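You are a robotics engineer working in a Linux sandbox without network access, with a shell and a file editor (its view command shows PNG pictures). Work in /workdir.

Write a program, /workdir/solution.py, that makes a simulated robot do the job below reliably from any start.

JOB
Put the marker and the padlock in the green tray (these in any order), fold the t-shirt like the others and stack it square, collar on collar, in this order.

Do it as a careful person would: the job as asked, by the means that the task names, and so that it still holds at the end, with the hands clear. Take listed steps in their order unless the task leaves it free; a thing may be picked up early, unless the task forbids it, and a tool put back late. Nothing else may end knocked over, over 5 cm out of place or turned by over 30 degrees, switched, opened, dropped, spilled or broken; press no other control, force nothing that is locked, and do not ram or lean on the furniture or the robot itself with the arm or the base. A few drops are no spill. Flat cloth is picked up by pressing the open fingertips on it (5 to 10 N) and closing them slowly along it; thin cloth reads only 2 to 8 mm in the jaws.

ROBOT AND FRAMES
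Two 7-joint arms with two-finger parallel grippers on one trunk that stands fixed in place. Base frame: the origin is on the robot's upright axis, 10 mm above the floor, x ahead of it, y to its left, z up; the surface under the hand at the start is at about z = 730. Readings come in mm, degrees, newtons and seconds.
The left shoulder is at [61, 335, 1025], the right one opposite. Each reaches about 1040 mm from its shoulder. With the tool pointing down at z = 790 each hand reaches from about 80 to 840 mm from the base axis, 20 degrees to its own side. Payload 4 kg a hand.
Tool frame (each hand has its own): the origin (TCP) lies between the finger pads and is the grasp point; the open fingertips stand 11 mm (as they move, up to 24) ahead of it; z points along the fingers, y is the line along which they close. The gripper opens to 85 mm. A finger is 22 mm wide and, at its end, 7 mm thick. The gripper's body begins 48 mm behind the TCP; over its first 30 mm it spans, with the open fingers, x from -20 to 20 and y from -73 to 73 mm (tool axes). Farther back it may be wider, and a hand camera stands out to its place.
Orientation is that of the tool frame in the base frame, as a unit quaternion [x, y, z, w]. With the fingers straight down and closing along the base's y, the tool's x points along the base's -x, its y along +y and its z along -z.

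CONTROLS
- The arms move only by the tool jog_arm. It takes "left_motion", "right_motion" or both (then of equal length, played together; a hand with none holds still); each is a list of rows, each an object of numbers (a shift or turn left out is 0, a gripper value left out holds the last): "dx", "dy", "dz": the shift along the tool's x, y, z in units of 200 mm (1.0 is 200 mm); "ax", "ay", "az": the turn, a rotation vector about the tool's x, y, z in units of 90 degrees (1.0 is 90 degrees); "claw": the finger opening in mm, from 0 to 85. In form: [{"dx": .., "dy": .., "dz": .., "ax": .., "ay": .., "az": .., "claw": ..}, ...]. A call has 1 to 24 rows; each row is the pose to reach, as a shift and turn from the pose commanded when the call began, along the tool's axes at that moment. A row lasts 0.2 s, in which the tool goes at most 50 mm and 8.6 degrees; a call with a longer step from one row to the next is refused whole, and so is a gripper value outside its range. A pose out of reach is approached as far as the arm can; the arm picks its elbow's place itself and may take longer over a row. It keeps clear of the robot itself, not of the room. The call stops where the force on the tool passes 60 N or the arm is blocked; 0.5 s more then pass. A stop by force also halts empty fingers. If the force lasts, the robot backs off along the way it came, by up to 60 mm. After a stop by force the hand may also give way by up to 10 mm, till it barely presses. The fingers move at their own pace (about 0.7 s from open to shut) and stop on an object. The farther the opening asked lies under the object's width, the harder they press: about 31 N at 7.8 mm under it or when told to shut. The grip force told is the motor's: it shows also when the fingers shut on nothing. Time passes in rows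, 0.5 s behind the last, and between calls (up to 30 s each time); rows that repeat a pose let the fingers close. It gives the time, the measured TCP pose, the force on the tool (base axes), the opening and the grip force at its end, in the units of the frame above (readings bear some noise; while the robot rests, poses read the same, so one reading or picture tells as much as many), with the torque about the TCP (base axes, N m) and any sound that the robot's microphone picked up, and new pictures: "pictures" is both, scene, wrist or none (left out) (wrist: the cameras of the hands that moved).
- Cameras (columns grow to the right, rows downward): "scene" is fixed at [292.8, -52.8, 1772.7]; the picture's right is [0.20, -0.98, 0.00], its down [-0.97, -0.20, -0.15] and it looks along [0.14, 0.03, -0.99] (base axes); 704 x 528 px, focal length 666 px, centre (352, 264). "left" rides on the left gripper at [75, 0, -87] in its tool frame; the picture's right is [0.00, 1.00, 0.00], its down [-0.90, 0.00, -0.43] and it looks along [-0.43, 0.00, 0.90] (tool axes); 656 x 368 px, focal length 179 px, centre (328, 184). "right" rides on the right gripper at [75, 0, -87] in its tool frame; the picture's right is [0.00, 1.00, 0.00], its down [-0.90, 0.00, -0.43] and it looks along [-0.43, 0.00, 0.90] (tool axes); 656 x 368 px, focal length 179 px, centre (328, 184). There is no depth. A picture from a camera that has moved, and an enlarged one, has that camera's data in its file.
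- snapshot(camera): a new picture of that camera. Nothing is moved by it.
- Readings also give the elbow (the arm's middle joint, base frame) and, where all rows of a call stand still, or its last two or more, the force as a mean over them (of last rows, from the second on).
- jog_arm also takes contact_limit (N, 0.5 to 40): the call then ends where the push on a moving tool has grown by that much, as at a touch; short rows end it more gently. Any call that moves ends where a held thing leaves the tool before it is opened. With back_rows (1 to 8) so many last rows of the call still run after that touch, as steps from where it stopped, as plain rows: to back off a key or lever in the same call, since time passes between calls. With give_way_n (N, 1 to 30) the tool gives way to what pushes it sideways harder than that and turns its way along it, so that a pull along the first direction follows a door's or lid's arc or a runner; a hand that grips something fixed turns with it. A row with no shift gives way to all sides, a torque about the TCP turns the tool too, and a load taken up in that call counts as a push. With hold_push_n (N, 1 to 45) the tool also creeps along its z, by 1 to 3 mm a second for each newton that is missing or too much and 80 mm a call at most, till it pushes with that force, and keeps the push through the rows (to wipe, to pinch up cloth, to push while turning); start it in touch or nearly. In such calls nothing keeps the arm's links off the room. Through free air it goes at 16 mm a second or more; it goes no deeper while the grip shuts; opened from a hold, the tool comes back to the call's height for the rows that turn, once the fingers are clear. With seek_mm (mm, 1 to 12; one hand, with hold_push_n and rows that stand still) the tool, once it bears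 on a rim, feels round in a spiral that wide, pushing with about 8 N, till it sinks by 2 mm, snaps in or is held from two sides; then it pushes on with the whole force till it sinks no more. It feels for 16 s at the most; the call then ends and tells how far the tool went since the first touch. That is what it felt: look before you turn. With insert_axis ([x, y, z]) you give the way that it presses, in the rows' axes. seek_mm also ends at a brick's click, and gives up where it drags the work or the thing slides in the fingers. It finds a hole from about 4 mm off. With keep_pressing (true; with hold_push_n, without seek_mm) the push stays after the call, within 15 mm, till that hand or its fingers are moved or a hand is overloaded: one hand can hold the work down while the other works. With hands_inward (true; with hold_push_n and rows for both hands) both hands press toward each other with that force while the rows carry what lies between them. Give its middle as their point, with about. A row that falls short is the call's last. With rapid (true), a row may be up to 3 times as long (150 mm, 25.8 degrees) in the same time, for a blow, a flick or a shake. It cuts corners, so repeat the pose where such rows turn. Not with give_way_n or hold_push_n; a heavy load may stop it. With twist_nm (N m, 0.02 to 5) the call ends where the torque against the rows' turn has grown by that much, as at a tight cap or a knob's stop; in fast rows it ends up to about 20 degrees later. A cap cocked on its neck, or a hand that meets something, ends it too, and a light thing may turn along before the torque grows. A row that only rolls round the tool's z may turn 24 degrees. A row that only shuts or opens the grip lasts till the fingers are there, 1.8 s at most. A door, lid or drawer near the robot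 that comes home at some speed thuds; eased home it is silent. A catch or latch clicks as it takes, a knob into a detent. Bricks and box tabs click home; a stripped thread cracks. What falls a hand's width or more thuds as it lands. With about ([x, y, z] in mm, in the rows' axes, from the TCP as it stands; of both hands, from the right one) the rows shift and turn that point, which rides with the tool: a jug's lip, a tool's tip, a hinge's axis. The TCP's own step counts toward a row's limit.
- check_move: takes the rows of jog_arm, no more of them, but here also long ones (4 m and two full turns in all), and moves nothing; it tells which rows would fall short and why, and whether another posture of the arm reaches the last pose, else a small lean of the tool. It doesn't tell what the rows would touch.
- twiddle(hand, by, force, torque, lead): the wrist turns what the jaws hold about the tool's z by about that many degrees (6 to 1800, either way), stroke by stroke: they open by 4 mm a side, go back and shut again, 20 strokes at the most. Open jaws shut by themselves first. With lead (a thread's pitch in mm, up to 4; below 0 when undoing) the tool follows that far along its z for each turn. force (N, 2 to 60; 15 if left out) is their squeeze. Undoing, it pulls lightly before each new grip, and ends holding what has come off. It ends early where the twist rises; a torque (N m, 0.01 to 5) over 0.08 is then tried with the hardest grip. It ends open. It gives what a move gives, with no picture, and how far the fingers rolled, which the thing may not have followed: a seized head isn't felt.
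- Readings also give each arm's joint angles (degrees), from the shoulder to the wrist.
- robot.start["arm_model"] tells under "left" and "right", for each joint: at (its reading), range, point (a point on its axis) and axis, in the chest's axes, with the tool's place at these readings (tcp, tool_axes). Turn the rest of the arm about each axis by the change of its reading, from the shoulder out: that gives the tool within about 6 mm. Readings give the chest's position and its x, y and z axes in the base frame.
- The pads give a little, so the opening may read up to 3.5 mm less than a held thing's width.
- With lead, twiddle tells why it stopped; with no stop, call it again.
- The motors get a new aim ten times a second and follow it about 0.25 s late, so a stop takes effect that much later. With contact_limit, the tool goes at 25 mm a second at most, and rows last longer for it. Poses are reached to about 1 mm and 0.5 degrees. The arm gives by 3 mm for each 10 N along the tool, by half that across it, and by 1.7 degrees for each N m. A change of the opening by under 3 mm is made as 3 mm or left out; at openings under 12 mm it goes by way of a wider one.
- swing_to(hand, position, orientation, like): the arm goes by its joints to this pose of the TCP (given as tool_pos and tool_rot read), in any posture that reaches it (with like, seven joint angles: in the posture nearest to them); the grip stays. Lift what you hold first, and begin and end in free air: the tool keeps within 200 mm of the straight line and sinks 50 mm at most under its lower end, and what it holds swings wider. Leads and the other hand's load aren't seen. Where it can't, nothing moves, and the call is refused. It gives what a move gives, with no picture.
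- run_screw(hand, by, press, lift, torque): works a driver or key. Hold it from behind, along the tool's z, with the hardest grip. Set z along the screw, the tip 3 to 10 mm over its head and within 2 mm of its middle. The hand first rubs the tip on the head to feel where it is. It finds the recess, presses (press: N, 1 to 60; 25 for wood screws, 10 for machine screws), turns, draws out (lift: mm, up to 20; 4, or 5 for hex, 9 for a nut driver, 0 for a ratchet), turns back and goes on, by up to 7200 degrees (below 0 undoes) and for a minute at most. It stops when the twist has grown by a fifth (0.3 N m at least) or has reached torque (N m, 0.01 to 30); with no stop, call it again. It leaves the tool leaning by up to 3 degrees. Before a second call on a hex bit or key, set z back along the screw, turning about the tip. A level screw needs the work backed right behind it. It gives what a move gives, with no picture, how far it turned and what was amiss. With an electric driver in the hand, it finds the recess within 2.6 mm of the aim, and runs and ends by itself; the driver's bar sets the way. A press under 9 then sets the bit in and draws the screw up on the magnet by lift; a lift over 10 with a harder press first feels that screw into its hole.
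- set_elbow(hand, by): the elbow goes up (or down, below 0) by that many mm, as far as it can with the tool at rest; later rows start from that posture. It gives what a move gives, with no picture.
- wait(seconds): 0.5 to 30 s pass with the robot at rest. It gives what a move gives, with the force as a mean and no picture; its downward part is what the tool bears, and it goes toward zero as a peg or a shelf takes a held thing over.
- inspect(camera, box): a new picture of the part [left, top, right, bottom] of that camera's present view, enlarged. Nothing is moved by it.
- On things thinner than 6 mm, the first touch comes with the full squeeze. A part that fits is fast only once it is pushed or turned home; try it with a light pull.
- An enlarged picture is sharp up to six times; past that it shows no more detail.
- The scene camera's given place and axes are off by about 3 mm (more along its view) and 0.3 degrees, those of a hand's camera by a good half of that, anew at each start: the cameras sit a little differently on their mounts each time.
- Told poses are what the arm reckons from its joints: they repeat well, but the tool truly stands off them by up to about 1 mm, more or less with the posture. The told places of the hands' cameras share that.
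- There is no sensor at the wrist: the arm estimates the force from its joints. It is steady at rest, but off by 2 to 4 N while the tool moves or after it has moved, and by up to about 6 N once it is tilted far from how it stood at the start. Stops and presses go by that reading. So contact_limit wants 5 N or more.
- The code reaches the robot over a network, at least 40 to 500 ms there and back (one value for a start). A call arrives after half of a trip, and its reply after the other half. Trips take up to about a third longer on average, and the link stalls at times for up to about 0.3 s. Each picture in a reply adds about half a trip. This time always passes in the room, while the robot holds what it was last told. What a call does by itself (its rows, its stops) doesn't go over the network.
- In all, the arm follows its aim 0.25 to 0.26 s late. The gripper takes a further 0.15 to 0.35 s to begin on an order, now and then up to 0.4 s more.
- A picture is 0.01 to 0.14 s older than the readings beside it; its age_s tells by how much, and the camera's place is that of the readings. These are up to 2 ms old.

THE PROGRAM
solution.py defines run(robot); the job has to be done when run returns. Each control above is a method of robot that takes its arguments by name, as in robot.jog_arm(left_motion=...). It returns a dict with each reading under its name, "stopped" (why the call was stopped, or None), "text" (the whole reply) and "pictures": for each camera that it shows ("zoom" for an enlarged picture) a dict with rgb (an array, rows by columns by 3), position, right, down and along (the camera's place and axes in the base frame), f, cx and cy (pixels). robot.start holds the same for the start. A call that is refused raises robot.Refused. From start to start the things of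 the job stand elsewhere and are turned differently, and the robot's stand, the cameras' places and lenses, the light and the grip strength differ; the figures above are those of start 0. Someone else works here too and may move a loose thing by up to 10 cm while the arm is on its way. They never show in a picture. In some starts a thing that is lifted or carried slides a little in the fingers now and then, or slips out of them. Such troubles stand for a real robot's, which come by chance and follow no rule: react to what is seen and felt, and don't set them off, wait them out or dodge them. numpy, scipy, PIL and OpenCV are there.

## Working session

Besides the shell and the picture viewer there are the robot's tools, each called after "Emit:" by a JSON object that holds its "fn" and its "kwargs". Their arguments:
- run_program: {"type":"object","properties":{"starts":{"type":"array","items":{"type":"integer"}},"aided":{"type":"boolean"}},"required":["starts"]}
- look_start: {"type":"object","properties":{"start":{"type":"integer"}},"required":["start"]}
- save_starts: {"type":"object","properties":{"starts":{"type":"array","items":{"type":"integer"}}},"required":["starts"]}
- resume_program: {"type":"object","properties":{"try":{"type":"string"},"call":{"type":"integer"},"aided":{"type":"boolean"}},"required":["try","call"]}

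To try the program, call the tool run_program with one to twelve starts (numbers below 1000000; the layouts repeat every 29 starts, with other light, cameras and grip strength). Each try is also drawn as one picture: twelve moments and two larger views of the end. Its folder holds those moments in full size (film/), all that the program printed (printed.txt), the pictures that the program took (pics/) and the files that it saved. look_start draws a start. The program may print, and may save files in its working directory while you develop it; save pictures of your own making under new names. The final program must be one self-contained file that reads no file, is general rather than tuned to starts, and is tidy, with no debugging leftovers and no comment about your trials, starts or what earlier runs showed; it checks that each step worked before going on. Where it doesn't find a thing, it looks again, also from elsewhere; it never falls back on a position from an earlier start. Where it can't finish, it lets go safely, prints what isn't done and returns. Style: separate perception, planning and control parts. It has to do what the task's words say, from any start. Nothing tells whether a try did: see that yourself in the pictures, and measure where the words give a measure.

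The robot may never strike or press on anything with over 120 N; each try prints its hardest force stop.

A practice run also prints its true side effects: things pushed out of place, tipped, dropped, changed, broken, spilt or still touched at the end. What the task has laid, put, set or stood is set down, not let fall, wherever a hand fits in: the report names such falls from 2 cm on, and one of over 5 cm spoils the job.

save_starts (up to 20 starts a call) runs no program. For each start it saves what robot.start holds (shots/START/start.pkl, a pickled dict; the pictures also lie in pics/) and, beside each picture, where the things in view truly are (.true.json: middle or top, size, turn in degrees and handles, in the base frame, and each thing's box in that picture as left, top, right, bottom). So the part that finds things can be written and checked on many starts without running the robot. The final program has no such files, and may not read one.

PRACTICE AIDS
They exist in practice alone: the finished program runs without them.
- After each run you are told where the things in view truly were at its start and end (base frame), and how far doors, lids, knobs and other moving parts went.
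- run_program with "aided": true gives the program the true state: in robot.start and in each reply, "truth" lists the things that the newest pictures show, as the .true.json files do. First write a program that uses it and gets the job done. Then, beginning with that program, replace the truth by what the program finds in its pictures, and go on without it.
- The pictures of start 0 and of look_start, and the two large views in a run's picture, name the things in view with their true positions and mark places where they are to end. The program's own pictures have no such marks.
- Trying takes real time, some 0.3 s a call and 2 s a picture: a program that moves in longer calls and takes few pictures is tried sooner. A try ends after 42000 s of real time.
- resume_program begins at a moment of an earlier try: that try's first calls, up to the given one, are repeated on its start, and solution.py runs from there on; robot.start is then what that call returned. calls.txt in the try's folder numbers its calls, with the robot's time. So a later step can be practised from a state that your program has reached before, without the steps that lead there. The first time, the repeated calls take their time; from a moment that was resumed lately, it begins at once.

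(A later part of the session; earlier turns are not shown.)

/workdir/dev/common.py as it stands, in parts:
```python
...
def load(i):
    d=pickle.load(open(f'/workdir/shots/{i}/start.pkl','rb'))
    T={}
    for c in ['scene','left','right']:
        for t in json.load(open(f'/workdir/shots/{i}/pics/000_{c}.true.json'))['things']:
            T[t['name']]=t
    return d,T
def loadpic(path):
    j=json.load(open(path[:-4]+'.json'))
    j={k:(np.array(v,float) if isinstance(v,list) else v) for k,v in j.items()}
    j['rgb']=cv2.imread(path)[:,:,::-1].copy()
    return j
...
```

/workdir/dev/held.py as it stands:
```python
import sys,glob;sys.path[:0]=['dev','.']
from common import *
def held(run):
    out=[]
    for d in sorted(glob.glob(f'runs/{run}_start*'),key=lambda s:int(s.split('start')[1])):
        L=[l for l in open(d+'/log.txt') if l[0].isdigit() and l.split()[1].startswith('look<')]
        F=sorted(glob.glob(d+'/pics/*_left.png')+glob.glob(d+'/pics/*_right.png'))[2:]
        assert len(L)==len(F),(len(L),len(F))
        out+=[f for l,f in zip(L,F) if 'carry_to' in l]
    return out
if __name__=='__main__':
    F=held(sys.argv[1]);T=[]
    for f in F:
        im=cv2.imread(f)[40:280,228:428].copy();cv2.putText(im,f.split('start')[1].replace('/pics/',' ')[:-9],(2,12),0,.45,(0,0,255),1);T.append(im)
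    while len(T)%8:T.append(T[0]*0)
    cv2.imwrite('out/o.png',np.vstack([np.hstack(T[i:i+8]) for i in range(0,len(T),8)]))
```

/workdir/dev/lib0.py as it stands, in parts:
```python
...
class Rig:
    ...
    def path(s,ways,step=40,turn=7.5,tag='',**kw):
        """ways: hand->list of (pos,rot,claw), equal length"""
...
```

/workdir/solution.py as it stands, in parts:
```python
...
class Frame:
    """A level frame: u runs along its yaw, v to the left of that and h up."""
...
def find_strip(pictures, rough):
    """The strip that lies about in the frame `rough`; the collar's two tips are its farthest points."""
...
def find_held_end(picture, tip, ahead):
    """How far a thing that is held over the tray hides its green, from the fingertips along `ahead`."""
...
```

```bash
cd /workdir && cat dev/src/30_planning.py | grep -v '#DBG'
```

```text
# ---------------------------------------------------------------------------------------
# Planning
# ---------------------------------------------------------------------------------------

# `tip` is where the fingertips are when shut; an opening of None keeps the grip as it is.
Pose = namedtuple("Pose", "tip rotation opening", defaults=[None])

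# The robot
SHOULDERS = {"left": np.array([60.0, 330.0, 1025.0]), "right": np.array([60.0, -330.0, 1025.0])}
TIP_AHEAD = 24.0             # from the TCP to the shut fingertips
WRIST_TO_TIP = 333.5
WRIST_SPAN = (258.0, 715.0)  # how near to and how far from its shoulder a wrist can be
EASY_REACH = 930.0           # from a shoulder to the fingertips
FULL_REACH = 1042.0
ARM_GAP = 135.0              # the left wrist passes the right arm by this much
FINGER_WIDTH = 22.0
FINGER_THICKNESS = 7.0
WIDE_OPEN = 85.0

# The small things
PLAY = 12.0                  # between an open finger and the thing
TRAY_RIM = 30.0
CARRY_HEIGHT = 45.0
CORNERS = np.array([[-1, -1, 1, 1], [-1, 1, -1, 1]])

# The side folds. A crease rolls and takes up cloth, so each hand aims off by its creep.
SIDE_CREEP = {"left": 4.0, "right": 21.0}
TURN_CREEP = {"left": 23.0, "right": 13.0}
TRAIL = 85.0                 # the hoisted crease leads the cloth on the table by this much
FLAP_EDGE = -68.0            # about where the edge of that cloth then lies, to the left of the strip's site
FLAP_GRIP = 0.3              # it slides as the shirt is laid back, and keeps this share of its offset from there
SPREADING = 10.0             # the strip widens by about this much when it is stacked

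# The waist fold. Each hand pinches so far left of the strip's middle that the tucked side hangs straight from it.
WAIST_OPENING = 64.0
WAIST_GRIP = {"left": 75.0, "right": -66.0}
CLAMP = 14.0                 # pinched cloth is held this far behind the fingertips
CUP = 15.0                   # the hands turn against each other, so that the hanging cloth bows and does not pleat
DRAW = 40.0                  # the collar lands this much too far and is drawn taut
SKEW = -2.5                  # the hanging shoulders turn and drift to the left,
DRIFT = -3.0                 # so they are aimed off by this angle and this shift
COLLAR_PLAY = 12.0           # they may leave the pile's edges by this much to bring collar onto collar


def tool(heading, lean=0.0):
    """Fingers down and closing across `heading`; they lean toward it, and the camera is on that side."""
    return Rotation.from_euler("ZYZ", [heading, 180 - lean, 180], degrees=True)


def wrist(tip, rotation):
    return tip - rotation.apply(UP * WRIST_TO_TIP)


def reachable(hand, tip, rotation, opening=None):
    """The pose at `tip` whose tool is tilted from `rotation` just as far as the arm's reach asks."""
    ray = tip - SHOULDERS[hand]
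    fingers, distance = rotation.apply(UP), np.linalg.norm(ray)
    angle = np.degrees(np.arccos(fingers @ ray / distance))
    cosines = (distance ** 2 + WRIST_TO_TIP ** 2 - np.square(WRIST_SPAN)) / (2 * distance * WRIST_TO_TIP)
    allowed = np.clip(angle, *np.degrees(np.arccos(np.clip(cosines, -1, 1))))
    return Pose(tip, turn(np.cross(fingers, ray), angle - allowed) * rotation, opening)


def shifted(pose, shift, opening=None):
    return Pose(pose.tip + shift, pose.rotation, opening)


def leaning(hand, tip, heading, least_lean=0.0):
    """The pose at `tip` with both fingertips level, leaning toward `heading` as far as the reach asks."""
    for lean in np.arange(least_lean, 66.0):
        rotation = tool(heading, lean)
        if np.linalg.norm(wrist(tip, rotation) - SHOULDERS[hand]) < WRIST_SPAN[1] - 5:
            return Pose(tip, rotation)
    raise Trouble(f"the {hand} hand cannot reach the cloth")


def above(pose, height, opening=None):
    """The pose raised so that the lowest corner of the fingertips is `height` over its tip."""
    return shifted(pose, UP * (height + abs(pose.rotation.as_matrix()[2, 0]) * FINGER_WIDTH / 2), opening)


def viewpoint(hand, point, height=340.0, heading=0.0):
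    """A pose from which the hand's camera sees the table round `point` clear of the fingers."""
    for lean in range(0, 50, 2):
        tip = Frame(point, heading)(-30 - height * np.tan(np.radians(lean)), 0, height)
        pose = reachable(hand, tip, tool(heading, lean), WIDE_OPEN)
        if np.linalg.norm(wrist(tip, tool(heading, lean)) - SHOULDERS[hand]) < WRIST_SPAN[1] + 40:
            break
    return pose


def survey_poses(x, aside):
    """Viewpoints of both hands, each over its own half of the table, `x` ahead of the robot."""
    return {hand: viewpoint(hand, np.array([x, y + aside, TABLE_HEIGHTS.mean()]))
            for hand, y in zip(HANDS, (120, -400))}


def both_hands(left, right):
    """Reachable poses for both hands, the left one tilted so that its wrist passes the right arm."""
    right = reachable("right", *right)
    right_arm = Frame(SHOULDERS["right"], bearing(wrist(right.tip, right.rotation) - SHOULDERS["right"]))
    gap = right_arm.local(wrist(left.tip, left.rotation))[1]
    tilt = np.degrees(max(ARM_GAP - gap, 0) / WRIST_TO_TIP)
    return reachable("left", left.tip, turn(right_arm.ahead, -tilt) * left.rotation, left.opening), right


def as_ways(pairs):
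    return dict(zip(HANDS, map(list, zip(*(both_hands(*pair) for pair in pairs)))))


def grip_pose(place, grip_at, heading, height, opening=None):
    """The left hand over a thing that lies in the frame `place`."""
    return reachable("left", place(grip_at, 0, height), tool(heading), opening)


def touched_height(pose, opening):
    """The height of what the open fingertips of an upright hand rest on; they draw back as they open."""
    return pose.tip[2] + np.interp(opening, [0, 42, 64, WIDE_OPEN], [0, 2, 6, 13])


def share_over_tray(tray, thing, place):
    """How much of the thing's length lies over the tray, from 0 to 1."""
    return contains(tray, place(np.linspace(-0.5, 0.5, 9) * thing.length, 0)).mean()


def berth(tray, thing, other):
    """Where the thing's middle is to lie: toward the tray's corner that is farthest from the other thing."""
    points = [tray.frame(u * thing.berth[0], v * thing.berth[1]) for u in (1, -1) for v in (1, -1)]
    return max(points, key=lambda point: np.linalg.norm(point - other.origin))


def backdrop(tray, goal):
    """Where a hand on its way to the frame `goal` has the tray's bare floor behind all that it holds."""
    u, v, _ = goal.local(tray.frame.origin)
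    return Frame(goal(u - 0.3 * tray.length, v - np.sign(v) * 0.3 * tray.width), goal.yaw)


def tray_shift_needed(tray, thing, place):
    """The shift that takes the tray's wall from under the open fingers as they come down beside a thing."""
    half = np.array([tray.length, tray.width]) / 2
    grip = tray.frame.local(place(thing.grip_at, 0))[:2]
    axis = np.argmax(np.abs(grip) - half)
    side = np.sign(grip[axis])
    fingers = place(thing.grip_at + CORNERS[0] * FINGER_WIDTH / 2,
                    CORNERS[1] * (thing.width / 2 + PLAY + FINGER_THICKNESS))
    overlap = half[axis] - np.min(side * tray.frame.local(fingers)[:, axis])
    if overlap < -2 or abs(grip[axis]) < half[axis]:
        return np.zeros(3)
    return -side * tray.frame.axes[axis] * (overlap + 8)


def nudge_poses(tray, shift):
    """Where the left fingertips start and end that push the tray from inside, just under its rim."""
    way = unit(shift)
    wall = np.abs(tray.frame.axes[:2] @ way) @ [tray.length / 2, tray.width / 2] - FINGER_WIDTH / 2 - 2
    touch = tray.frame(0, 0, TRAY_RIM - 7) + way * wall
    return [reachable("left", tip, tool(tray.frame.yaw + 90), 8) for tip in (touch - way * 20, touch + shift)]


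def stroke_poses(pose, anchor, gaps):
    """The hand with each of these openings, shifted so that its finger toward `anchor`, if any, stays put."""
    closing = pose.rotation.apply([0, 1, 0])
    closing *= np.sign(closing @ anchor)
    return [shifted(pose, closing * (max(gaps[0], 4) - max(gap, 4)) / 2, gap) for gap in gaps]


def side_fold_grips(shirt, inward):
    """The left hem corner and the left cuff."""
    frame = shirt.frame
    corner, cuff = frame(32, shirt.width / 2 - 25 - inward), frame(*(shirt.cuff - [8, 37 + inward]))
    return {"left": leaning("left", corner, frame.yaw), "right": leaning("right", cuff, frame.yaw + 32)}


def side_fold_ways(shirt, held, width):
    """The rising and the falling half of the arcs that carry the held side over a crease at half the folded `width`."""
    frame, pairs = shirt.frame, []
    for share in np.arange(1, 19) / 18:
        arc = np.array([np.cos(np.pi * share), np.sin(np.pi * share)])
        arc /= np.linalg.norm(arc, 1.5)
        pair = []
        for hand, heading in zip(HANDS, (0, 32 - 45 * share)):
            u, v, _ = frame.local(held[hand].tip)
            crease = width / 2 + SIDE_CREEP[hand]
            tip = frame(u, crease + (v - crease) * arc[0], 0.95 * (v - crease) * arc[1])
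            pair.append(above(leaning(hand, tip, frame.yaw + heading), 3 + 12 * share))
        pairs.append(pair)
    return as_ways(pairs[:9]), as_ways(pairs[9:])


def crease_grips(shirt, crease):
    """Both ends of the first crease, which runs along v = crease(u)."""
    frame = shirt.frame
    hem, shoulder = (frame(u, crease(u) - 10) for u in (30, shirt.length - 62))
    heading = (frame.yaw + bearing(shoulder - SHOULDERS["right"])) / 2
    return {"left": leaning("left", hem, frame.yaw), "right": leaning("right", shoulder, heading)}


def strip_site(shirt, tray, width):
    """Where the strip is to lie, beside the tray and between the arms: a frame in its left hem corner."""
    frame = Frame(shirt.frame(-5, width / 2), min(shirt.frame.yaw, -4))
    corners = tray.frame(CORNERS[0] * tray.length / 2, CORNERS[1] * tray.width / 2)
    between_arms = SHOULDERS["right"][1] + 85 + width - frame.origin[1]
    return Frame(frame(0, min(frame.local(corners)[:, 1].min() - 25, between_arms)), frame.yaw)


def hoist_ways(shirt, held, site, width):
    """Lifts the crease and draws the shirt to the left till only its right side lies on the table."""
    start, span = held["left"].tip, held["right"].tip - held["left"].tip
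    top = site(shirt.frame.local(start)[0], TRAIL, width + 5)
    swing, pairs = site.yaw - bearing(span), []
    for share in np.arange(1, 15) / 14:
        tip = start + (top - start) * [share ** 1.5, share ** 1.5, 1 - (1 - share) ** 1.5]
        twist = turn(UP, swing * share ** 1.5)
        pairs.append((Pose(tip, twist * held["left"].rotation),
                      Pose(tip + twist.apply(span), twist * held["right"].rotation)))
    return as_ways(pairs)


def second_crease(shirt, crease, edge, width):
    """The line v(u) over the site that leaves `width` of cloth up to the first crease; `edge` is that of the flap."""
    return FLAP_EDGE + FLAP_GRIP * (edge - FLAP_EDGE) + shirt.width / 2 + crease(shirt.length / 5) - width


def turn_over_ways(site, fold, held, grips, width):
    """Lays the hanging shirt back over its right side, with the new crease along v = fold(u) over `site`."""
    pairs = []
    for share in np.linspace(0, 1, 13):
        height, pair = np.interp(share, [0, 0.85, 1], [width, 35, 14]), []
        for hand, tilt in zip(HANDS, (0, 35)):
            u = site.local(held[hand].tip)[0]
            tip = site(u, fold(u) - (width + TURN_CREEP[hand]) * share)
            pair.append(above(Pose(tip, turn(site.ahead, tilt * share) * grips[hand]), height))
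        pairs.append(pair)
    return as_ways(pairs)


def waist_grips(strip, waist, outward):
    """Two places across the strip, `waist` from its middle, where a tucked side lies under the front."""
    frame = strip.frame
    return {"left": leaning("left", frame(waist, WAIST_GRIP["left"] + outward), frame.yaw - 90, least_lean=22),
            "right": leaning("right", frame(waist, WAIST_GRIP["right"] - outward), frame.yaw - 90)}


def laying_track(pile, drop, draw):
    """(u, h) over the pile for hands from which cloth hangs by `drop`: it lands `draw` too far and is drawn taut."""
    share = np.linspace(0, 1, 21)
    to_go = (drop + draw) * (1 - (share + ease(share)) / 2)
    return np.c_[pile.length / 2 + 2 - drop + to_go, np.interp(to_go, [0, 45, drop + draw], [12, 32, drop + 14])]


def left_reach(pile, drop, draw, slide=0.0):
    """How far from its shoulder the left hand starts to lay cloth on the pile, once that is slid to the left."""
    u, h = laying_track(pile, drop, draw)[0]
    return np.linalg.norm(pile.frame(u, WAIST_GRIP["left"] + DRIFT + slide, h) - SHOULDERS["left"]) + CLAMP


def slide_needed(pile, strip):
    """How far the pile has to come toward the strip for the left hand to reach well over its far end."""
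    gap = pile.frame.local(strip.frame(np.array([-strip.length / 2, 0]), -strip.width / 2))[:, 1].min() - pile.width / 2
    slides = [0.0, *np.arange(25.0, gap - 40, 5.0)]
    return min(slides, key=lambda slide: max(left_reach(pile, strip.length / 2 - 20, DRAW, slide), EASY_REACH))


def push_poses(pile, table, side, distance):
    """The way of two fingertips that push the pile by the foot of its left (1) or right (-1) side."""
    edge, poses = pile.width / 2 + FINGER_WIDTH / 2 + 2, []
    for out in np.linspace(edge + 30, edge - distance, 6):
        tip = pile.frame(8, side * out, table - pile.frame.origin[2])
        pose = reachable("right", tip, tool(pile.frame.yaw - 90))
        poses.append(above(pose, 32 * abs(pose.rotation.as_matrix()[2, 1]), 64))
    return poses


def stacking_ways(held, strip, pile, drop):
    """The ways that lift the strip by its waist, carry it over the pile and lay it down."""
    clamps = {hand: strip.frame.local(pose.tip - pose.rotation.apply(UP * CLAMP)) for hand, pose in held.items()}
    waist, _, level = np.mean(list(clamps.values()), 0)
    start = strip.frame(waist, 0, level)

    def pair(middle, aligned, right_tilt, cupped):
        yaw_change = (pile.frame.yaw + SKEW - strip.frame.yaw) * aligned
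        frame, poses = Frame(middle, strip.frame.yaw + yaw_change), []
        for hand, tilt, cup in zip(HANDS, (0, right_tilt), (CUP, -CUP)):
            rotation = turn(frame.left, -tilt) * turn(UP, yaw_change + cup * cupped) * held[hand].rotation
            clamp = frame(0, clamps[hand][1])
            rotation = reachable(hand, clamp + unit(clamp - SHOULDERS[hand]) * CLAMP, rotation).rotation
            poses.append(above(Pose(clamp + rotation.apply(UP * CLAMP), rotation), 0))
        return poses

    draw = min(np.arange(DRAW, 0, -5), key=lambda draw: max(left_reach(pile, drop, draw), FULL_REACH))
    along, heights = laying_track(pile, drop, draw).T
    aim = DRIFT - np.clip(strip.collar, -COLLAR_PLAY, COLLAR_PLAY)
    track = pile.frame(along, np.interp(along, [along[-1], 0], [0, aim]), heights + CLAMP)
    top = np.array([*start[:2], track[0][2] + 15])
    lift = [pair(start + (top - start) * ease(share), 0, 0, min(2 * share, 1)) for share in np.arange(1, 17) / 16]
    carry = [pair(top + (track[0] - top) * ease(share), ease(share), 20 * share, 1) for share in np.arange(1, 19) / 18]
    lay = [pair(point, 1, 20 + 15 * share, min(2.5 * (1 - share), 1))
           for share, point in zip(np.linspace(0, 1, len(track)), track)]
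    return as_ways(lift), as_ways(carry), as_ways(lay[1:])


def release_ways(held, sweep, clearances=(0, 0)):
    """The fingers open, rise by their clearance, brush the bit that they held over along `sweep`, and leave."""
    steps = [(0, 0, 0), (0.05, 0.3, 0), (0.2, 0.9, 0), (0.45, 1, 0), (0.75, 1, 2), (1, 1, 10), (1, 0, 50), (1, 0, 90)]
    return as_ways([[shifted(held[hand], sweep * swept + UP * (clearance * cleared + rise), 26)
                     for hand, clearance in zip(HANDS, clearances)] for swept, cleared, rise in steps])
```

```bash
cd /workdir && cat > dev/t13.py <<'E'
import sys,glob;sys.path[:0]=['dev','.']
from common import *
import solution as S, final058 as O
from held import held
ld=lambda f,o=85:dict(loadpic(f),opening=o)
for run in sorted(glob.glob('runs/058*'))[:11]:
    LL=sorted(glob.glob(run+'/pics/*_left.png'));R=sorted(glob.glob(run+'/pics/*_right.png'));bf=[f for f in R if f<LL[-1]]
    sp=[ld(LL[-2]),ld(bf[-3])];c=(sp[0]['position']+sp[1]['position'])/2;c[2]=738
    s=S.find_strip(sp,S.Frame(c,-4));print(run[-3:],np.round([s.frame.yaw,*s[1:]],1))
d=[]
for f in held('058')+held('057'):
    p=ld(f,20);z=.9*p['along']-.43*p['down'];z/=np.linalg.norm(z);x=np.cross(p['right'],z)
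    tip=p['position']-75*x+(87+24)*z
    d.append([M.find_held_end(p,tip,x) for M in(O,S)])
print(np.array(d).T.astype(int))
E
python dev/t13.py 2>&1 | tail -30
```

```text
524 [ -1.7 701.9 271.2   1.5]
525 [ -5.6 698.4 262.7   4.4]
526 [-1.800e+00  7.076e+02  2.684e+02 -2.000e-01]
527 [-2.500e+00  6.979e+02  2.603e+02 -2.000e-01]
528 [ -1.9 704.4 263.8  -0.8]
529 [-6.000e-01  7.114e+02  2.705e+02 -1.950e+01]
530 [-4.500e+00  7.096e+02  2.636e+02 -1.000e-01]
531 [ -2.1 698.3 266.9  -9.7]
532 [ -2.4 696.8 259.9   3.5]
533 [ -1.3 702.8 259.6  -5.1]
534 [ -2.1 714.  264.1  -2. ]
Traceback (most recent call last):
  File "/workdir/dev/t13.py", line 11, in <module>
    for f in held('058')+held('057'):
             ~~~~^^^^^^^
  File "/workdir/dev/held.py", line 6, in held
    L=[l for l in open(d+'/log.txt') if l[0].isdigit() and l.split()[1].startswith('look<')]
                  ~~~~^^^^^^^^^^^^^^
FileNotFoundError: [Errno 2] No such file or directory: 'runs/058_start524/log.txt'
```

```bash
cd /workdir && sed -i "s/held('058')+held('057')/held('053')/; s/\[:11\]/[:0]/" dev/t13.py && python dev/t13.py 2>&1 | tail
```

```text
[[28 95 17 64  5 62 31 92 14 65  0  6 65  4 34 19 63]
 [28 95 17 64  5 62 31 92 14 66  0  6 65  4 34 18 63]]
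```

Emit:
{"fn": "run_program", "kwargs": {"starts": [535,529,521,505]}}

```text
start 535: the program ran to its end; ended at 231 s after 97 calls; force stops 0; side effects: none; picture: runs/059_start535/film.png
truly, at the start (base frame, mm): marker middle [386.0, 181.0, 747.0], turned -18.0 degrees; finds top [532.0, 221.0, 742.0], turned -94.0 degrees; padlock middle [321.0, 267.0, 746.0], turned -151.0 degrees; blue t-shirt middle [637.0, -178.0, 740.0], its own corners (two of the hem, then the upper outer ends) [[252.0, -398.0, 739.0], [290.0, 98.0, 739.0], [847.0, 170.0, 739.0], [792.0, -552.0, 739.0]], the middle of its top edge [950.0, -201.0, 739.0], 100% lying open; green tray middle [532.0, 221.0, 753.0], turned -94.0 degrees
truly, at the end (base frame, mm): marker middle [507.0, 213.0, 751.0], turned -95.0 degrees; finds top [532.0, 221.0, 742.0], turned -94.0 degrees; padlock middle [550.0, 263.0, 750.0], turned 176.0 degrees; blue t-shirt middle [394.0, -599.0, 791.0], its own corners (two of the hem, then the upper outer ends) [[538.0, -576.0, 779.0], [551.0, -664.0, 782.0], [465.0, -564.0, 795.0], [469.0, -637.0, 784.0]], the middle of its top edge [570.0, -594.0, 779.0], 25% lying open; folded blue t-shirt middle [402.0, -598.0, 767.0], turned -91.0 degrees; green tray middle [532.0, 221.0, 753.0], turned -94.0 degrees; folded blue t-shirt middle [417.0, -596.0, 747.0], turned -93.0 degrees

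start 529: the program ran to its end; ended at 216 s after 98 calls; force stops 0; side effects: none; picture: runs/059_start529/film.png
truly, at the start (base frame, mm): marker middle [364.0, 250.0, 757.0], turned 7.0 degrees; finds top [531.0, 302.0, 751.0], turned -86.0 degrees; padlock middle [400.0, 337.0, 755.0], turned 138.0 degrees; blue t-shirt middle [691.0, -78.0, 749.0], its own corners (two of the hem, then the upper outer ends) [[341.0, -350.0, 749.0], [308.0, 146.0, 749.0], [849.0, 295.0, 749.0], [897.0, -427.0, 748.0]], the middle of its top edge [1004.0, -57.0, 749.0], 100% lying open; green tray middle [531.0, 302.0, 762.0], turned -86.0 degrees
truly, at the end (base frame, mm): marker middle [507.0, 294.0, 761.0], turned -86.0 degrees; finds top [531.0, 303.0, 751.0], turned -86.0 degrees; padlock middle [542.0, 350.0, 759.0], turned -176.0 degrees; blue t-shirt middle [509.0, -516.0, 800.0], its own corners (two of the hem, then the upper outer ends) [[661.0, -461.0, 792.0], [671.0, -564.0, 791.0], [581.0, -474.0, 803.0], [614.0, -521.0, 800.0]], the middle of its top edge [676.0, -522.0, 788.0], 27% lying open; folded blue t-shirt middle [515.0, -515.0, 776.0], turned -86.0 degrees; folded blue t-shirt middle [532.0, -516.0, 756.0], turned -88.0 degrees; green tray middle [531.0, 303.0, 762.0], turned -86.0 degrees
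Not done: folding and stacking the t-shirt (the stack is 34 mm larger than the pile was).
Not done: leaving the pile square in its place, with the hands clear (the stack is 33 mm larger than the pile was).

start 521: the program ran to its end; ended at 218 s after 97 calls; force stops 0; side effects: none; picture: runs/059_start521/film.png
truly, at the start (base frame, mm): marker middle [400.0, 103.0, 751.0], turned -12.0 degrees; finds top [564.0, 202.0, 745.0], turned -93.0 degrees; padlock middle [444.0, 210.0, 749.0], turned -18.0 degrees; blue t-shirt middle [680.0, -194.0, 744.0], its own corners (two of the hem, then the upper outer ends) [[300.0, -424.0, 743.0], [325.0, 73.0, 743.0], [880.0, 158.0, 743.0], [843.0, -565.0, 743.0]], the middle of its top edge [992.0, -210.0, 743.0], 100% lying open; green tray middle [564.0, 202.0, 756.0], turned -93.0 degrees
truly, at the end (base frame, mm): marker middle [543.0, 193.0, 755.0], turned -93.0 degrees; finds top [566.0, 202.0, 745.0], turned -93.0 degrees; padlock middle [586.0, 240.0, 753.0], turned -3.0 degrees; blue t-shirt middle [450.0, -645.0, 795.0], its own corners (two of the hem, then the upper outer ends) [[595.0, -610.0, 782.0], [610.0, -681.0, 785.0], [521.0, -591.0, 804.0], [525.0, -651.0, 788.0]], the middle of its top edge [625.0, -645.0, 782.0], 26% lying open; green tray middle [566.0, 202.0, 756.0], turned -93.0 degrees; folded blue t-shirt middle [459.0, -650.0, 771.0], turned -89.0 degrees; folded blue t-shirt middle [474.0, -646.0, 751.0], turned -91.0 degrees

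start 505: the program ran to its end; ended at 229 s after 97 calls; force stops 0; side effects: none; picture: runs/059_start505/film.png
truly, at the start (base frame, mm): marker middle [387.0, 86.0, 743.0], turned -10.0 degrees; finds top [530.0, 196.0, 738.0], turned -86.0 degrees; padlock middle [394.0, 204.0, 742.0], turned 47.0 degrees; blue t-shirt middle [692.0, -183.0, 736.0], its own corners (two of the hem, then the upper outer ends) [[342.0, -457.0, 735.0], [308.0, 40.0, 735.0], [849.0, 190.0, 735.0], [898.0, -532.0, 735.0]], the middle of its top edge [1004.0, -162.0, 735.0], 100% lying open; green tray middle [530.0, 196.0, 749.0], turned -86.0 degrees
truly, at the end (base frame, mm): marker middle [510.0, 187.0, 747.0], turned -86.0 degrees; finds top [531.0, 196.0, 738.0], turned -86.0 degrees; padlock middle [546.0, 235.0, 746.0], turned 4.0 degrees; blue t-shirt middle [516.0, -644.0, 787.0], its own corners (two of the hem, then the upper outer ends) [[653.0, -609.0, 782.0], [672.0, -650.0, 778.0], [598.0, -597.0, 807.0], [597.0, -650.0, 783.0]], the middle of its top edge [687.0, -634.0, 774.0], 26% lying open; green tray middle [531.0, 196.0, 749.0], turned -86.0 degrees; folded blue t-shirt middle [526.0, -637.0, 763.0], turned -83.0 degrees
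```

```bash
cd /workdir && M=b python dev/fin2.py 059 | tail; python dev/shape.py 059 | head -4; cp out/o.png out/o1.png; python dev/strips.py 059_529 059_521 059_535 | tail -3; cat dev/strips.py | head -30
```

```text
059_start505 pile 354x274 stack 361x276 end 360x278 | over L 2 R 22 far 4 near 8 | moved [  7. -13.] turned 0 0
059_start521 pile 353x272 stack 363x270 end 362x268 | over L 5 R 2 far 10 near 12 | moved [ 9. -2.] turned 3 0
059_start529 pile 351x272 stack 355x277 end 354x277 | over L 17 R 17 far 4 near 8 | moved [-0.  2.] turned 1 2
059_start535 pile 317x263 stack 460x228 end 400x284 | over L 115 R 0 far 7 near 123 | moved [10. 25.] turned 3 0
 505   -2    7  506 -458  969  127 -131  130 -129  129 -129  132 -136   67  -86   62  -92  139 -159
 521   -2    1  457 -436  943  129 -132  130 -129  130 -131  133 -139   68  -86   80  -71  141 -138
 529   -2    5  513 -430  964  123 -126  123 -123  123 -123  128 -132   75  -79   62  -88  153 -153
 535   -4   -1  411 -434  909  113 -112  113 -116  117 -120  111 -122   71  -65   85  -67  133 -131
import sys,glob,re,os;sys.path[:0]=['dev','.']
from common import *
import final054 as S
cols=[]
for run in sys.argv[1:]:
    run='runs/'+run.replace('_','_start')
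    LL=sorted(glob.glob(run+'/pics/*_left.png'));L=LL[-1]
    R=sorted(glob.glob(run+'/pics/*_right.png'))
    ld=lambda f:dict(loadpic(f),opening=85)
    P=[ld(f) for f in LL[1:4]+R[1:4]]
    tab=S.find_table_height(P);sh=S.find_shirt(P,tab)
    bf=[f for f in R if f<L]
    sp=[ld(LL[-2]),ld(bf[-3])];cp=[ld(LL[-4]),ld(bf[-4])]
    c=(sp[0]['position']+sp[1]['position'])/2;c[2]=tab+5
    f=S.find_folded(sp,S.Frame(c,-4)).frame
    def two(P,f,o,vr):
        return np.vstack([ortho(P[1],tab+4,o,f.ahead,f.left,(0,390),vr,1.5,False),ortho(P[0],tab+4,o,f.ahead,f.left,(-390,0),vr,1.5,False)])
    a=two(cp,sh.frame,sh.frame(350,0),(-310,200));b=two(sp,f,f.origin,(-255,255))
    im=np.vstack([a,b]);cv2.putText(im,run[5:],(4,14),0,.5,(255,0,0),1);cols.append(im)
cv2.imwrite('out/o.png',np.hstack(cols)[...,::-1])
```

View /workdir/out/o1.png

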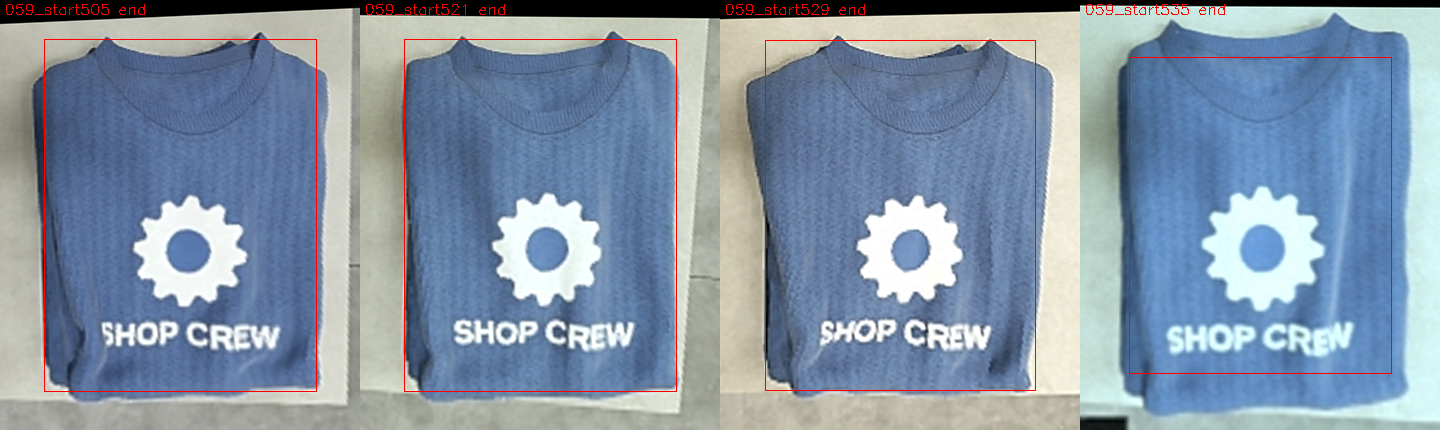

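View /workdir/out/o.png

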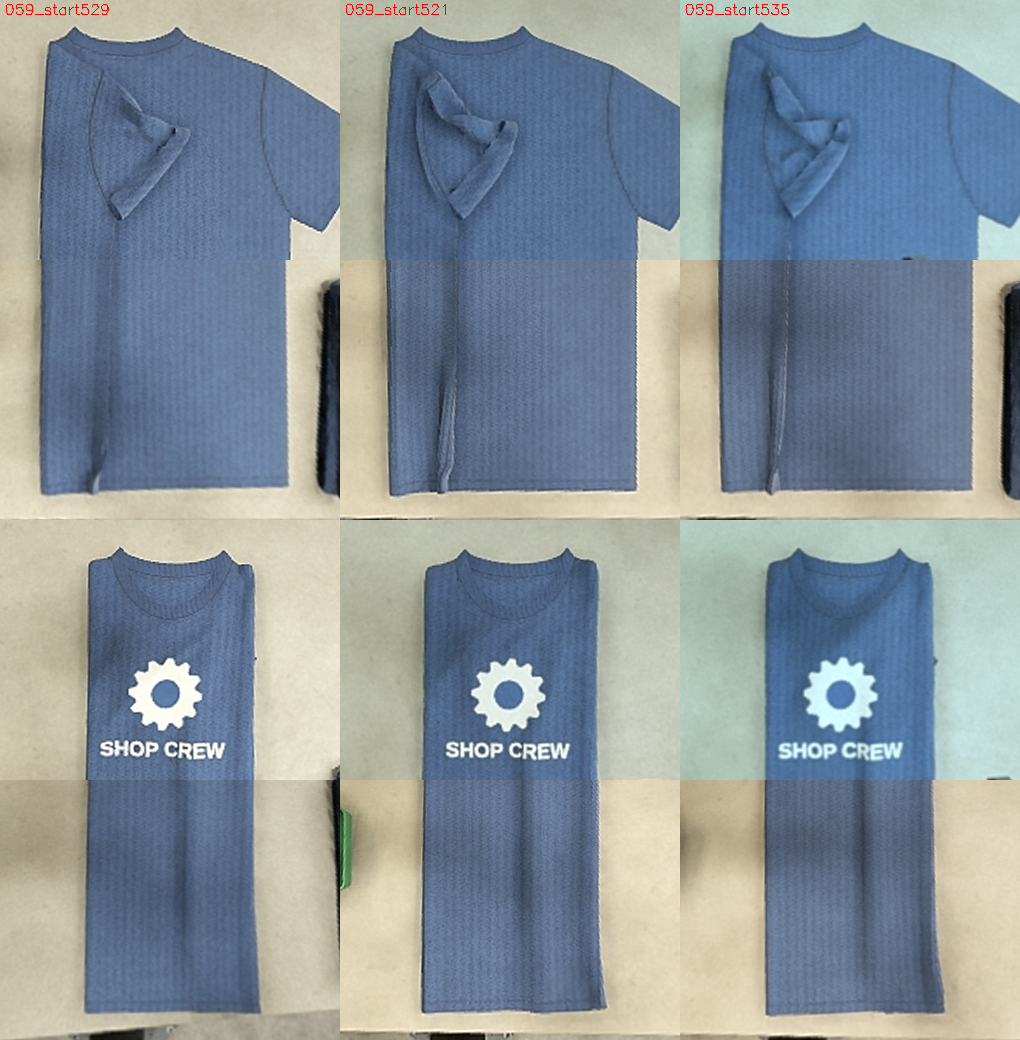

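```bash
cd /workdir && python dev/shape.py 048 049 050 055 057 058 059 > out/shape.txt 2>&1; python - <<'E'
import numpy as np
R=np.load('/workdir/out/shape.npy');R=R[(R[:,0]!=535)&(R[:,0]!=436)]
w0=R[:,6]-R[:,7];w1=R[:,-2]-R[:,-1]
print('start syaw pyaw px py reach | w0 wwaist w1 | stripL-tip stripR-tip | finalL-tip finalR-tip tipspan | L R')
for r,a,b in sorted(zip(R.tolist(),w0,w1),key=lambda t:t[0][5]):
    print('%3d %3.0f %3.0f %4.0f %4.0f %4.0f | %3.0f %3.0f %3.0f | %3.0f %3.0f | %3.0f %3.0f %3.0f | %3.0f %3.0f'%(*r[:6],a,r[10]-r[11],b,r[6]-r[14],r[15]-r[7],r[18]-r[16],r[17]-r[19],r[16]-r[17],r[18],r[19]))
E
cat dev/mk_watch.py; cat dev/mk_resume.py; tail -22 runs/059_start529/calls.txt | cut -c1-120
```

```text
start syaw pyaw px py reach | w0 wwaist w1 | stripL-tip stripR-tip | finalL-tip finalR-tip tipspan | L R
510  -2   2  407 -443  910 | 253 255 279 |  41  62 |  48  76 154 | 141 -138
362  -3   3  398 -455  912 | 263 263 278 |  52  57 |  62  64 153 | 139 -140
449  -2   3  395 -456  913 | 260 260 277 |  51  59 |  59  67 151 | 138 -139
531  -2   4  389 -467  913 | 262 260 282 |  57  53 |  68  61 154 | 138 -144
514  -2   2  380 -468  913 | 261 261 289 |  57  54 |  76  62 151 | 151 -137
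508  -2   3  428 -432  914 | 256 257 275 |  46  56 |  55  64 155 | 138 -136
507  -2   3  396 -458  915 | 264 264 279 |  51  59 |  61  65 153 | 139 -139
328  -2   3  393 -464  915 | 256 259 280 |  52  52 |  66  63 152 | 139 -141
365  -3   3  410 -447  916 | 262 264 283 |  53  57 |  62  69 152 | 138 -146
502  -2   3  395 -463  916 | 256 257 276 |  47  57 |  57  65 154 | 138 -138
415  -3   3  394 -465  918 | 258 260 279 |  46  59 |  48  77 153 | 138 -140
527  -3   6  440 -445  918 | 257 258 276 |  50  54 |  53  69 153 | 138 -138
533  -2   3  449 -420  919 | 252 252 276 |  49  53 |  57  68 151 | 137 -139
440  -3   6  443 -444  919 | 259 261 288 |  50  56 |  67  69 152 | 138 -150
520  -1  -1  386 -456  920 | 260 260 278 |  56  55 |  68  60 150 | 138 -140
513  -2   0  385 -466  921 | 258 261 292 |  53  55 |  76  64 152 | 156 -136
512  -2   7  461 -439  923 | 256 260 285 |  49  55 |  60  71 153 | 139 -146
506  -2  -2  409 -441  926 | 258 259 278 |  54  52 |  65  60 153 | 138 -140
519  -2   8  466 -448  931 | 252 256 276 |  48  54 |  50  73 153 | 138 -138
463  -2   1  451 -427  932 | 256 258 279 |  51  54 |  64  63 151 | 138 -141
353  -3   6  443 -459  933 | 259 267 287 |  54  55 |  70  63 154 | 138 -149
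504  -2   3  453 -436  934 | 260 260 287 |  50  57 |  61  75 151 | 141 -146
526  -2  -1  453 -418  934 | 260 255 288 |  49  59 |  66  67 155 | 138 -150
411  -3   6  445 -461  935 | 266 261 289 |  61  51 |  76  76 137 | 154 -136
457  -3  -1  440 -429  936 | 266 259 281 |  58  55 |  60  69 152 | 139 -142
515  -3  -2  441 -430  938 | 265 268 288 |  54  58 |  62  73 153 | 141 -147
521  -1   1  455 -432  938 | 270 266 304 |  67  54 |  82  71 151 | 154 -150
417  -3   3  447 -450  938 | 265 263 287 |  53  63 |  70  69 148 | 140 -147
376  -2   1  453 -441  943 | 266 262 279 |  59  54 |  66  59 154 | 137 -142
521  -2   1  457 -436  943 | 261 261 279 |  61  46 |  60  67 151 | 141 -138
511  -4  -2  445 -437  943 | 261 261 293 |  58  51 |  81  65 147 | 151 -143
453  -3  -1  443 -440  945 | 258 262 278 |  59  49 |  74  57 147 | 138 -141
517  -2  -3  429 -445  945 | 259 269 288 |  65  44 |  81  55 152 | 139 -149
407  -3  -1  425 -461  947 | 279 273 304 |  64  61 |  76  73 155 | 155 -149
524  -2   8  485 -451  948 | 254 262 277 |  43  57 |  59  63 156 | 138 -139
437  -2   8  481 -459  949 | 265 269 283 |  61  53 |  68  63 152 | 138 -145
523  -3  -1  432 -459  951 | 259 257 290 |  48  56 |  71  65 154 | 139 -151
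528  -2   7  499 -443  953 | 256 258 275 |  48  57 |  61  64 150 | 138 -137
445  -2   4  485 -439  953 | 262 262 276 |  53  55 |  54  71 151 | 139 -137
516  -2   8  498 -451  955 | 260 264 281 |  54  54 |  57  74 150 | 138 -143
532  -3   5  484 -448  955 | 254 259 283 |  48  55 |  63  65 155 | 138 -145
410  -2  -1  459 -441  956 | 260 265 288 |  49  55 |  65  67 156 | 137 -151
509  -3   9  504 -453  956 | 260 261 285 |  52  58 |  65  67 154 | 139 -146
412  -3   6  499 -448  958 | 260 259 293 |  57  52 |  81  64 148 | 151 -142
414  -5  -3  456 -437  959 | 258 260 274 |  53  52 |  58  65 151 | 137 -137
451  -3  10  505 -460  960 | 265 267 301 |  54  57 |  73  80 148 | 157 -144
350  -3   8  486 -469  961 | 267 266 295 |  59  54 | 101  73 121 | 138 -156
327  -5  -4  460 -435  962 | 259 259 275 |  50  56 |  51  73 150 | 137 -138
529  -2   5  513 -430  964 | 248 246 305 |  48  47 |  91  65 149 | 153 -153
325  -1   7  502 -457  965 | 264 260 281 |  57  55 |  75  68 138 | 138 -142
529  -1   5  512 -431  965 | 262 260 295 |  67  42 |  93  48 154 | 138 -157
505  -2   7  506 -452  966 | 260 260 301 |  52  54 |  78  82 140 | 138 -163
360  -2   7  503 -456  966 | 269 265 291 |  55  60 |  76  64 151 | 138 -153
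534  -2   6  505 -451  967 | 258 256 276 |  51  54 |  53  69 155 | 139 -137
530  -5  -4  462 -438  967 | 259 254 277 |  50  55 |  55  68 154 | 139 -139
505  -2   7  506 -458  969 | 259 259 297 |  60  45 |  77  67 154 | 139 -159
503   0   4  481 -467  969 | 264 266 297 |  58  54 |  90  53 154 | 138 -159
416  -3   3  484 -464  972 | 283 279 324 |  75  56 | 116 107 101 | 185 -139
500  -2   5  511 -446  974 | 260 258 287 |  49  57 |  58  83 146 | 138 -150
501  -3  -4  457 -456  975 | 266 265 283 |  57  55 |  68  62 154 | 139 -144
406  -0   2  468 -476  975 | 266 262 279 |  45  68 |  58  66 155 | 138 -141
522  -3   2  469 -483  980 | 280 284 290 |  62  63 |  70  69 151 | 138 -152
326  -3   5  513 -459  986 | 270 271 298 |  64  56 |  89  52 156 | 138 -159
518  -5  -2  499 -444  990 | 265 262 297 |  41  72 |  69  73 155 | 146 -150
525  -6  -4  440 -492  991 | 258 254 276 |  47  58 |  54  68 154 | 139 -137
373  -4  -2  498 -451  991 | 263 260 290 |  52  55 |  67  79 144 | 153 -137
413  -2   3  514 -462  994 | 274 270 284 |  61  58 |  66  70 148 | 140 -144
460  -3  -3  500 -454  997 | 276 267 297 |  79  52 |  94  71 131 | 142 -154
409  -4  -4  440 -513 1009 | 273 267 279 |  49  69 |  51  77 150 | 142 -137
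438  -5  -4  438 -515 1010 | 266 260 287 |  59  53 |  60  73 153 | 138 -148
466  -2   7  541 -494 1016 | 260 261 281 |  56  53 |  62  66 152 | 139 -142
351  -4  -4  440 -526 1020 | 267 261 283 |  60  55 |  68  64 150 | 138 -145
408  -2   8  542 -502 1022 | 265 264 285 |  47  63 |  94  72 119 | 138 -147
# test program that resumes just before the waist pinch and watches the stacking
import sys,glob;sys.path[:0]=['dev','.']
from common import *
import final054 as S
run=sys.argv[1];extra=sys.argv[2] if len(sys.argv)>2 else ''
ld=lambda f:dict(loadpic(f),opening=85)
LL=sorted(glob.glob(f'runs/{run}/pics/*_left.png'));R=sorted(glob.glob(f'runs/{run}/pics/*_right.png'))
P=[ld(f) for f in LL[1:4]+R[1:4]]
tab=S.find_table_height(P)
bf=[f for f in R if f<LL[-1]];before=[ld(f) for f in bf[-2:]];sp=[ld(LL[-2]),ld(bf[-3])]
p=before[1];o=p['position'];d=p['along']-0.5*p['down'];c=o+d*(775-o[2])/d[2]
pile=S.find_pile(before,S.fit_box(S.outline_near(before,775,c),0),tab)
c=(sp[0]['position']+sp[1]['position'])/2;c[2]=tab+5
strip=S.find_folded(sp,S.Frame(c,-4))
B=lambda b:f'Box(Frame({b.frame.origin.round(1).tolist()},{b.frame.yaw:.2f}),{b.length:.1f},{b.width:.1f})'
src=''.join(open(f).read() for f in sorted(glob.glob('dev/src/*.py')) if '05_' not in f)
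src=''.join(l for l in src.splitlines(True) if '#DBG' not in l).replace('say(','print(')
src+=f'''
PUSH=10
{extra}
def run(robot):
    import pickle
    job=Job(Arms(robot));arms=job.arms;job.table={tab};job.pile={B(pile)};strip={B(strip)}
    front=strip.length/2+14
    job.take_cloth(lambda attempt: waist_grips(strip, strip.length / 2 - front, 7 * attempt),anchor=np.zeros(3), opening=WAIST_OPENING, push=PUSH, least=3)
    def peek():
        print([arms.opening(h) for h in HANDS],end=" ");arms.look("left");arms.look("right");robot.snapshot(camera="scene")
    peek()
    lift,carry,lay=stacking_ways(arms.poses(),strip,job.pile,front-WAIST_OPENING/2)
    for ways in (lift,carry):
        arms.move(ways,holding=True);peek()
    job.lay_down(lay, -(WAIST_OPENING / 2 + 8) * job.pile.frame.ahead, clearances=(17, 0))
    job.stand_back("left")
    f=job.pile.frame;P=job.view_pile()
    l=f.local(outline_near(P,f.origin[2]+8,f.origin));print("over L %.0f R %.0f"%(l[:,1].max()-job.pile.width/2,-l[:,1].min()-job.pile.width/2))
    pickle.dump(([dict(p,rgb=np.asarray(p["rgb"])) for p in P],f.origin,f.yaw),open("res.pkl","wb"))
'''
open('solution.py','w').write(src)
c=[l.split() for l in open(f'runs/{run}/calls.txt')];sn=[int(x[0]) for x in c if x[-1]=='snapshot'];print('resume at',sn[-6],tab)
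import sys,glob;sys.path[:0]=['dev','.']
from common import *
import final038 as S
run=sys.argv[1];extra=sys.argv[2] if len(sys.argv)>2 else ''
ld=lambda f:dict(loadpic(f),opening=85)
LL=sorted(glob.glob(f'runs/{run}/pics/*_left.png'));R=sorted(glob.glob(f'runs/{run}/pics/*_right.png'))
P=[ld(f) for f in LL[1:4]+R[1:4]]
tab=S.find_table_height(P);sh=S.find_shirt(P,tab);tray=S.find_tray(P,tab)
pile=S.find_pile([ld(f) for f in R[4:6]],S.fit_box(S.find_garments(P,tab+30)[1],sh.frame.yaw),tab)
site=S.strip_site(sh,tray,pile.width-4)
F=lambda f:f'Frame({f.origin.round(1).tolist()},{f.yaw:.2f})'
src=''.join(open(f).read() for f in sorted(glob.glob('dev/src/*.py')) if '05_' not in f)
src=''.join(l for l in src.splitlines(True) if '#DBG' not in l).replace('say(','print(')
src+=f'''
{extra}
def run(robot):
    job=Job(Arms(robot));job.table={tab};job.pile=Box({F(pile.frame)},{pile.length:.1f},{pile.width:.1f});job.fold_width={pile.width-4:.1f}
    job.shirt=Shirt(None,{sh.length:.1f},{sh.width:.1f},None)
    job.stack({F(site)});job.stand_back("left");job.arms.look("left")
    import pickle
    f=job.pile.frame
    pickle.dump(([dict(p,rgb=np.asarray(p["rgb"])) for p in job.view_pile()],f.origin,f.yaw),open("res.pkl","wb"))
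'''
open('solution.py','w').write(src)
c=[l.split() for l in open(f'runs/{run}/calls.txt')];sn=[int(x[0]) for x in c if x[-1]=='snapshot'];print('resume at',sn[-8],tab)
77 166.5 s jog_arm
78 167.4 s jog_arm
79 171.3 s jog_arm
80 176.3 s jog_arm
81 182.1 s jog_arm
82 184.9 s jog_arm
83 188.8 s jog_arm
84 188.9 s snapshot
85 192.9 s jog_arm
86 193.1 s snapshot
87 195.4 s jog_arm
88 195.6 s snapshot
89 196.7 s jog_arm
90 198.9 s jog_arm
91 202.4 s jog_arm
92 205.8 s jog_arm
93 208.0 s jog_arm
94 211.1 s jog_arm
95 211.3 s snapshot
96 213.0 s jog_arm
97 213.2 s snapshot
98 215.8 s jog_arm
```

```bash
cd /workdir && sed -i 's/import final054 as S/import final059 as S/; s/strip=S.find_folded(sp,S.Frame(c,-4))/strip=S.find_strip(sp,S.Frame(c,-4))/; s/strip={B(strip)}/strip=Strip(*{B(strip)},{strip.collar:.1f})/' dev/mk_watch.py && python dev/mk_watch.py 059_start529; ls dev/*.py | tr '\n' ' '
```

```text
resume at 75 750.5
dev/L.py dev/build.py dev/cast.py dev/cast2.py dev/cl.py dev/common.py dev/dry.py dev/e1.py dev/e2.py dev/e3.py dev/e4.py dev/e5.py dev/e6.py dev/e7.py dev/ed.py dev/fin.py dev/fin2.py dev/fin3.py dev/final.py dev/final038.py dev/final049.py dev/final050.py dev/final054.py dev/final057.py dev/final058.py dev/final059.py dev/flap.py dev/hang.py dev/held.py dev/hooks.py dev/kin.py dev/lib0.py dev/mid.py dev/mk_resume.py dev/mk_watch.py dev/mont.py dev/ov.py dev/per.py dev/rel.py dev/rs.py dev/s2.py dev/s3.py dev/s4.py dev/sc.py dev/shape.py dev/sheet.py dev/sheet2.py dev/st.py dev/strips.py dev/t1.py dev/t10.py dev/t11.py dev/t12.py dev/t13.py dev/t2.py dev/t3.py dev/t4.py dev/t5.py dev/t6.py dev/t7.py dev/t8.py dev/t9.py dev/tz.py dev/watch.py 
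```

Emit:
{"fn": "resume_program", "kwargs": {"try": "059_start529", "call": 75}}

```text
start 529: the program ran to its end; ended at 200 s after 21 calls; force stops 0; side effects: wj pile was pushed out of place; picture: runs/060_start529/film.png
truly, at the start (base frame, mm): marker middle [364.0, 250.0, 757.0], turned 7.0 degrees; finds top [531.0, 302.0, 751.0], turned -86.0 degrees; padlock middle [400.0, 337.0, 755.0], turned 138.0 degrees; blue t-shirt middle [691.0, -78.0, 749.0], its own corners (two of the hem, then the upper outer ends) [[341.0, -350.0, 749.0], [308.0, 146.0, 749.0], [849.0, 295.0, 749.0], [897.0, -427.0, 748.0]], the middle of its top edge [1004.0, -57.0, 749.0], 100% lying open; green tray middle [531.0, 302.0, 762.0], turned -86.0 degrees
truly, at the end (base frame, mm): marker middle [507.0, 294.0, 761.0], turned -86.0 degrees; finds top [531.0, 303.0, 751.0], turned -86.0 degrees; padlock middle [542.0, 350.0, 759.0], turned -176.0 degrees; blue t-shirt middle [510.0, -432.0, 801.0], its own corners (two of the hem, then the upper outer ends) [[663.0, -351.0, 788.0], [630.0, -452.0, 813.0], [591.0, -398.0, 804.0], [621.0, -448.0, 808.0]], the middle of its top edge [676.0, -432.0, 788.0], 27% lying open; folded blue t-shirt middle [511.0, -433.0, 776.0], turned -85.0 degrees; folded blue t-shirt middle [527.0, -434.0, 756.0], turned -87.0 degrees; green tray middle [531.0, 303.0, 762.0], turned -86.0 degrees
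[8.6, 8.2] [8.2, 7.4] [8.2, 7.4] over L 20 R 13
```

```bash
cd /workdir && cat dev/watch.py; ls runs/060*/ runs/060*/pics; sed -n 70,80p runs/059_start529/calls.txt
```

```text
import sys,glob;sys.path[:0]=['dev','.']
from common import *
import final054 as S
rows=[]
for run in sorted(sum([glob.glob(f'runs/{a}*') for a in sys.argv[1:]],[])):
    F=sorted(glob.glob(run+'/film/*.png'))
    T=[cv2.resize(cv2.imread(f)[0:300,250:590],None,fx=.94,fy=.94) for f in F[4:9]]
    L=sorted(glob.glob(run+'/pics/*_left.png'))[-4:-1];R=sorted(glob.glob(run+'/pics/*_right.png'))[-5:-2]
    rows.append(np.hstack(T))
    for X in (L,R): rows.append(cv2.resize(np.hstack([cv2.imread(f) for f in X]),(rows[0].shape[1],300)))
cv2.imwrite('out/o.png',np.vstack(rows))
runs/060_start529/:
calls.txt
film
film.png
pics
printed.txt
res.pkl
solution.py

runs/060_start529/pics:
098_right.json
098_right.png
104_left.json
104_left.png
105_right.json
105_right.png
106_scene.json
106_scene.png
108_left.json
108_left.png
109_right.json
109_right.png
110_scene.json
110_scene.png
112_left.json
112_left.png
113_right.json
113_right.png
114_scene.json
114_scene.png
120_right.json
120_right.png
122_right.json
122_right.png
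70 149.5 s jog_arm
71 151.0 s jog_arm
72 154.0 s jog_arm
73 154.2 s snapshot
74 155.9 s jog_arm
75 156.1 s snapshot
76 159.8 s jog_arm
77 166.5 s jog_arm
78 167.4 s jog_arm
79 171.3 s jog_arm
80 176.3 s jog_arm
```

```bash
cd /workdir && python dev/watch.py 060
```

```text
(no output)
```

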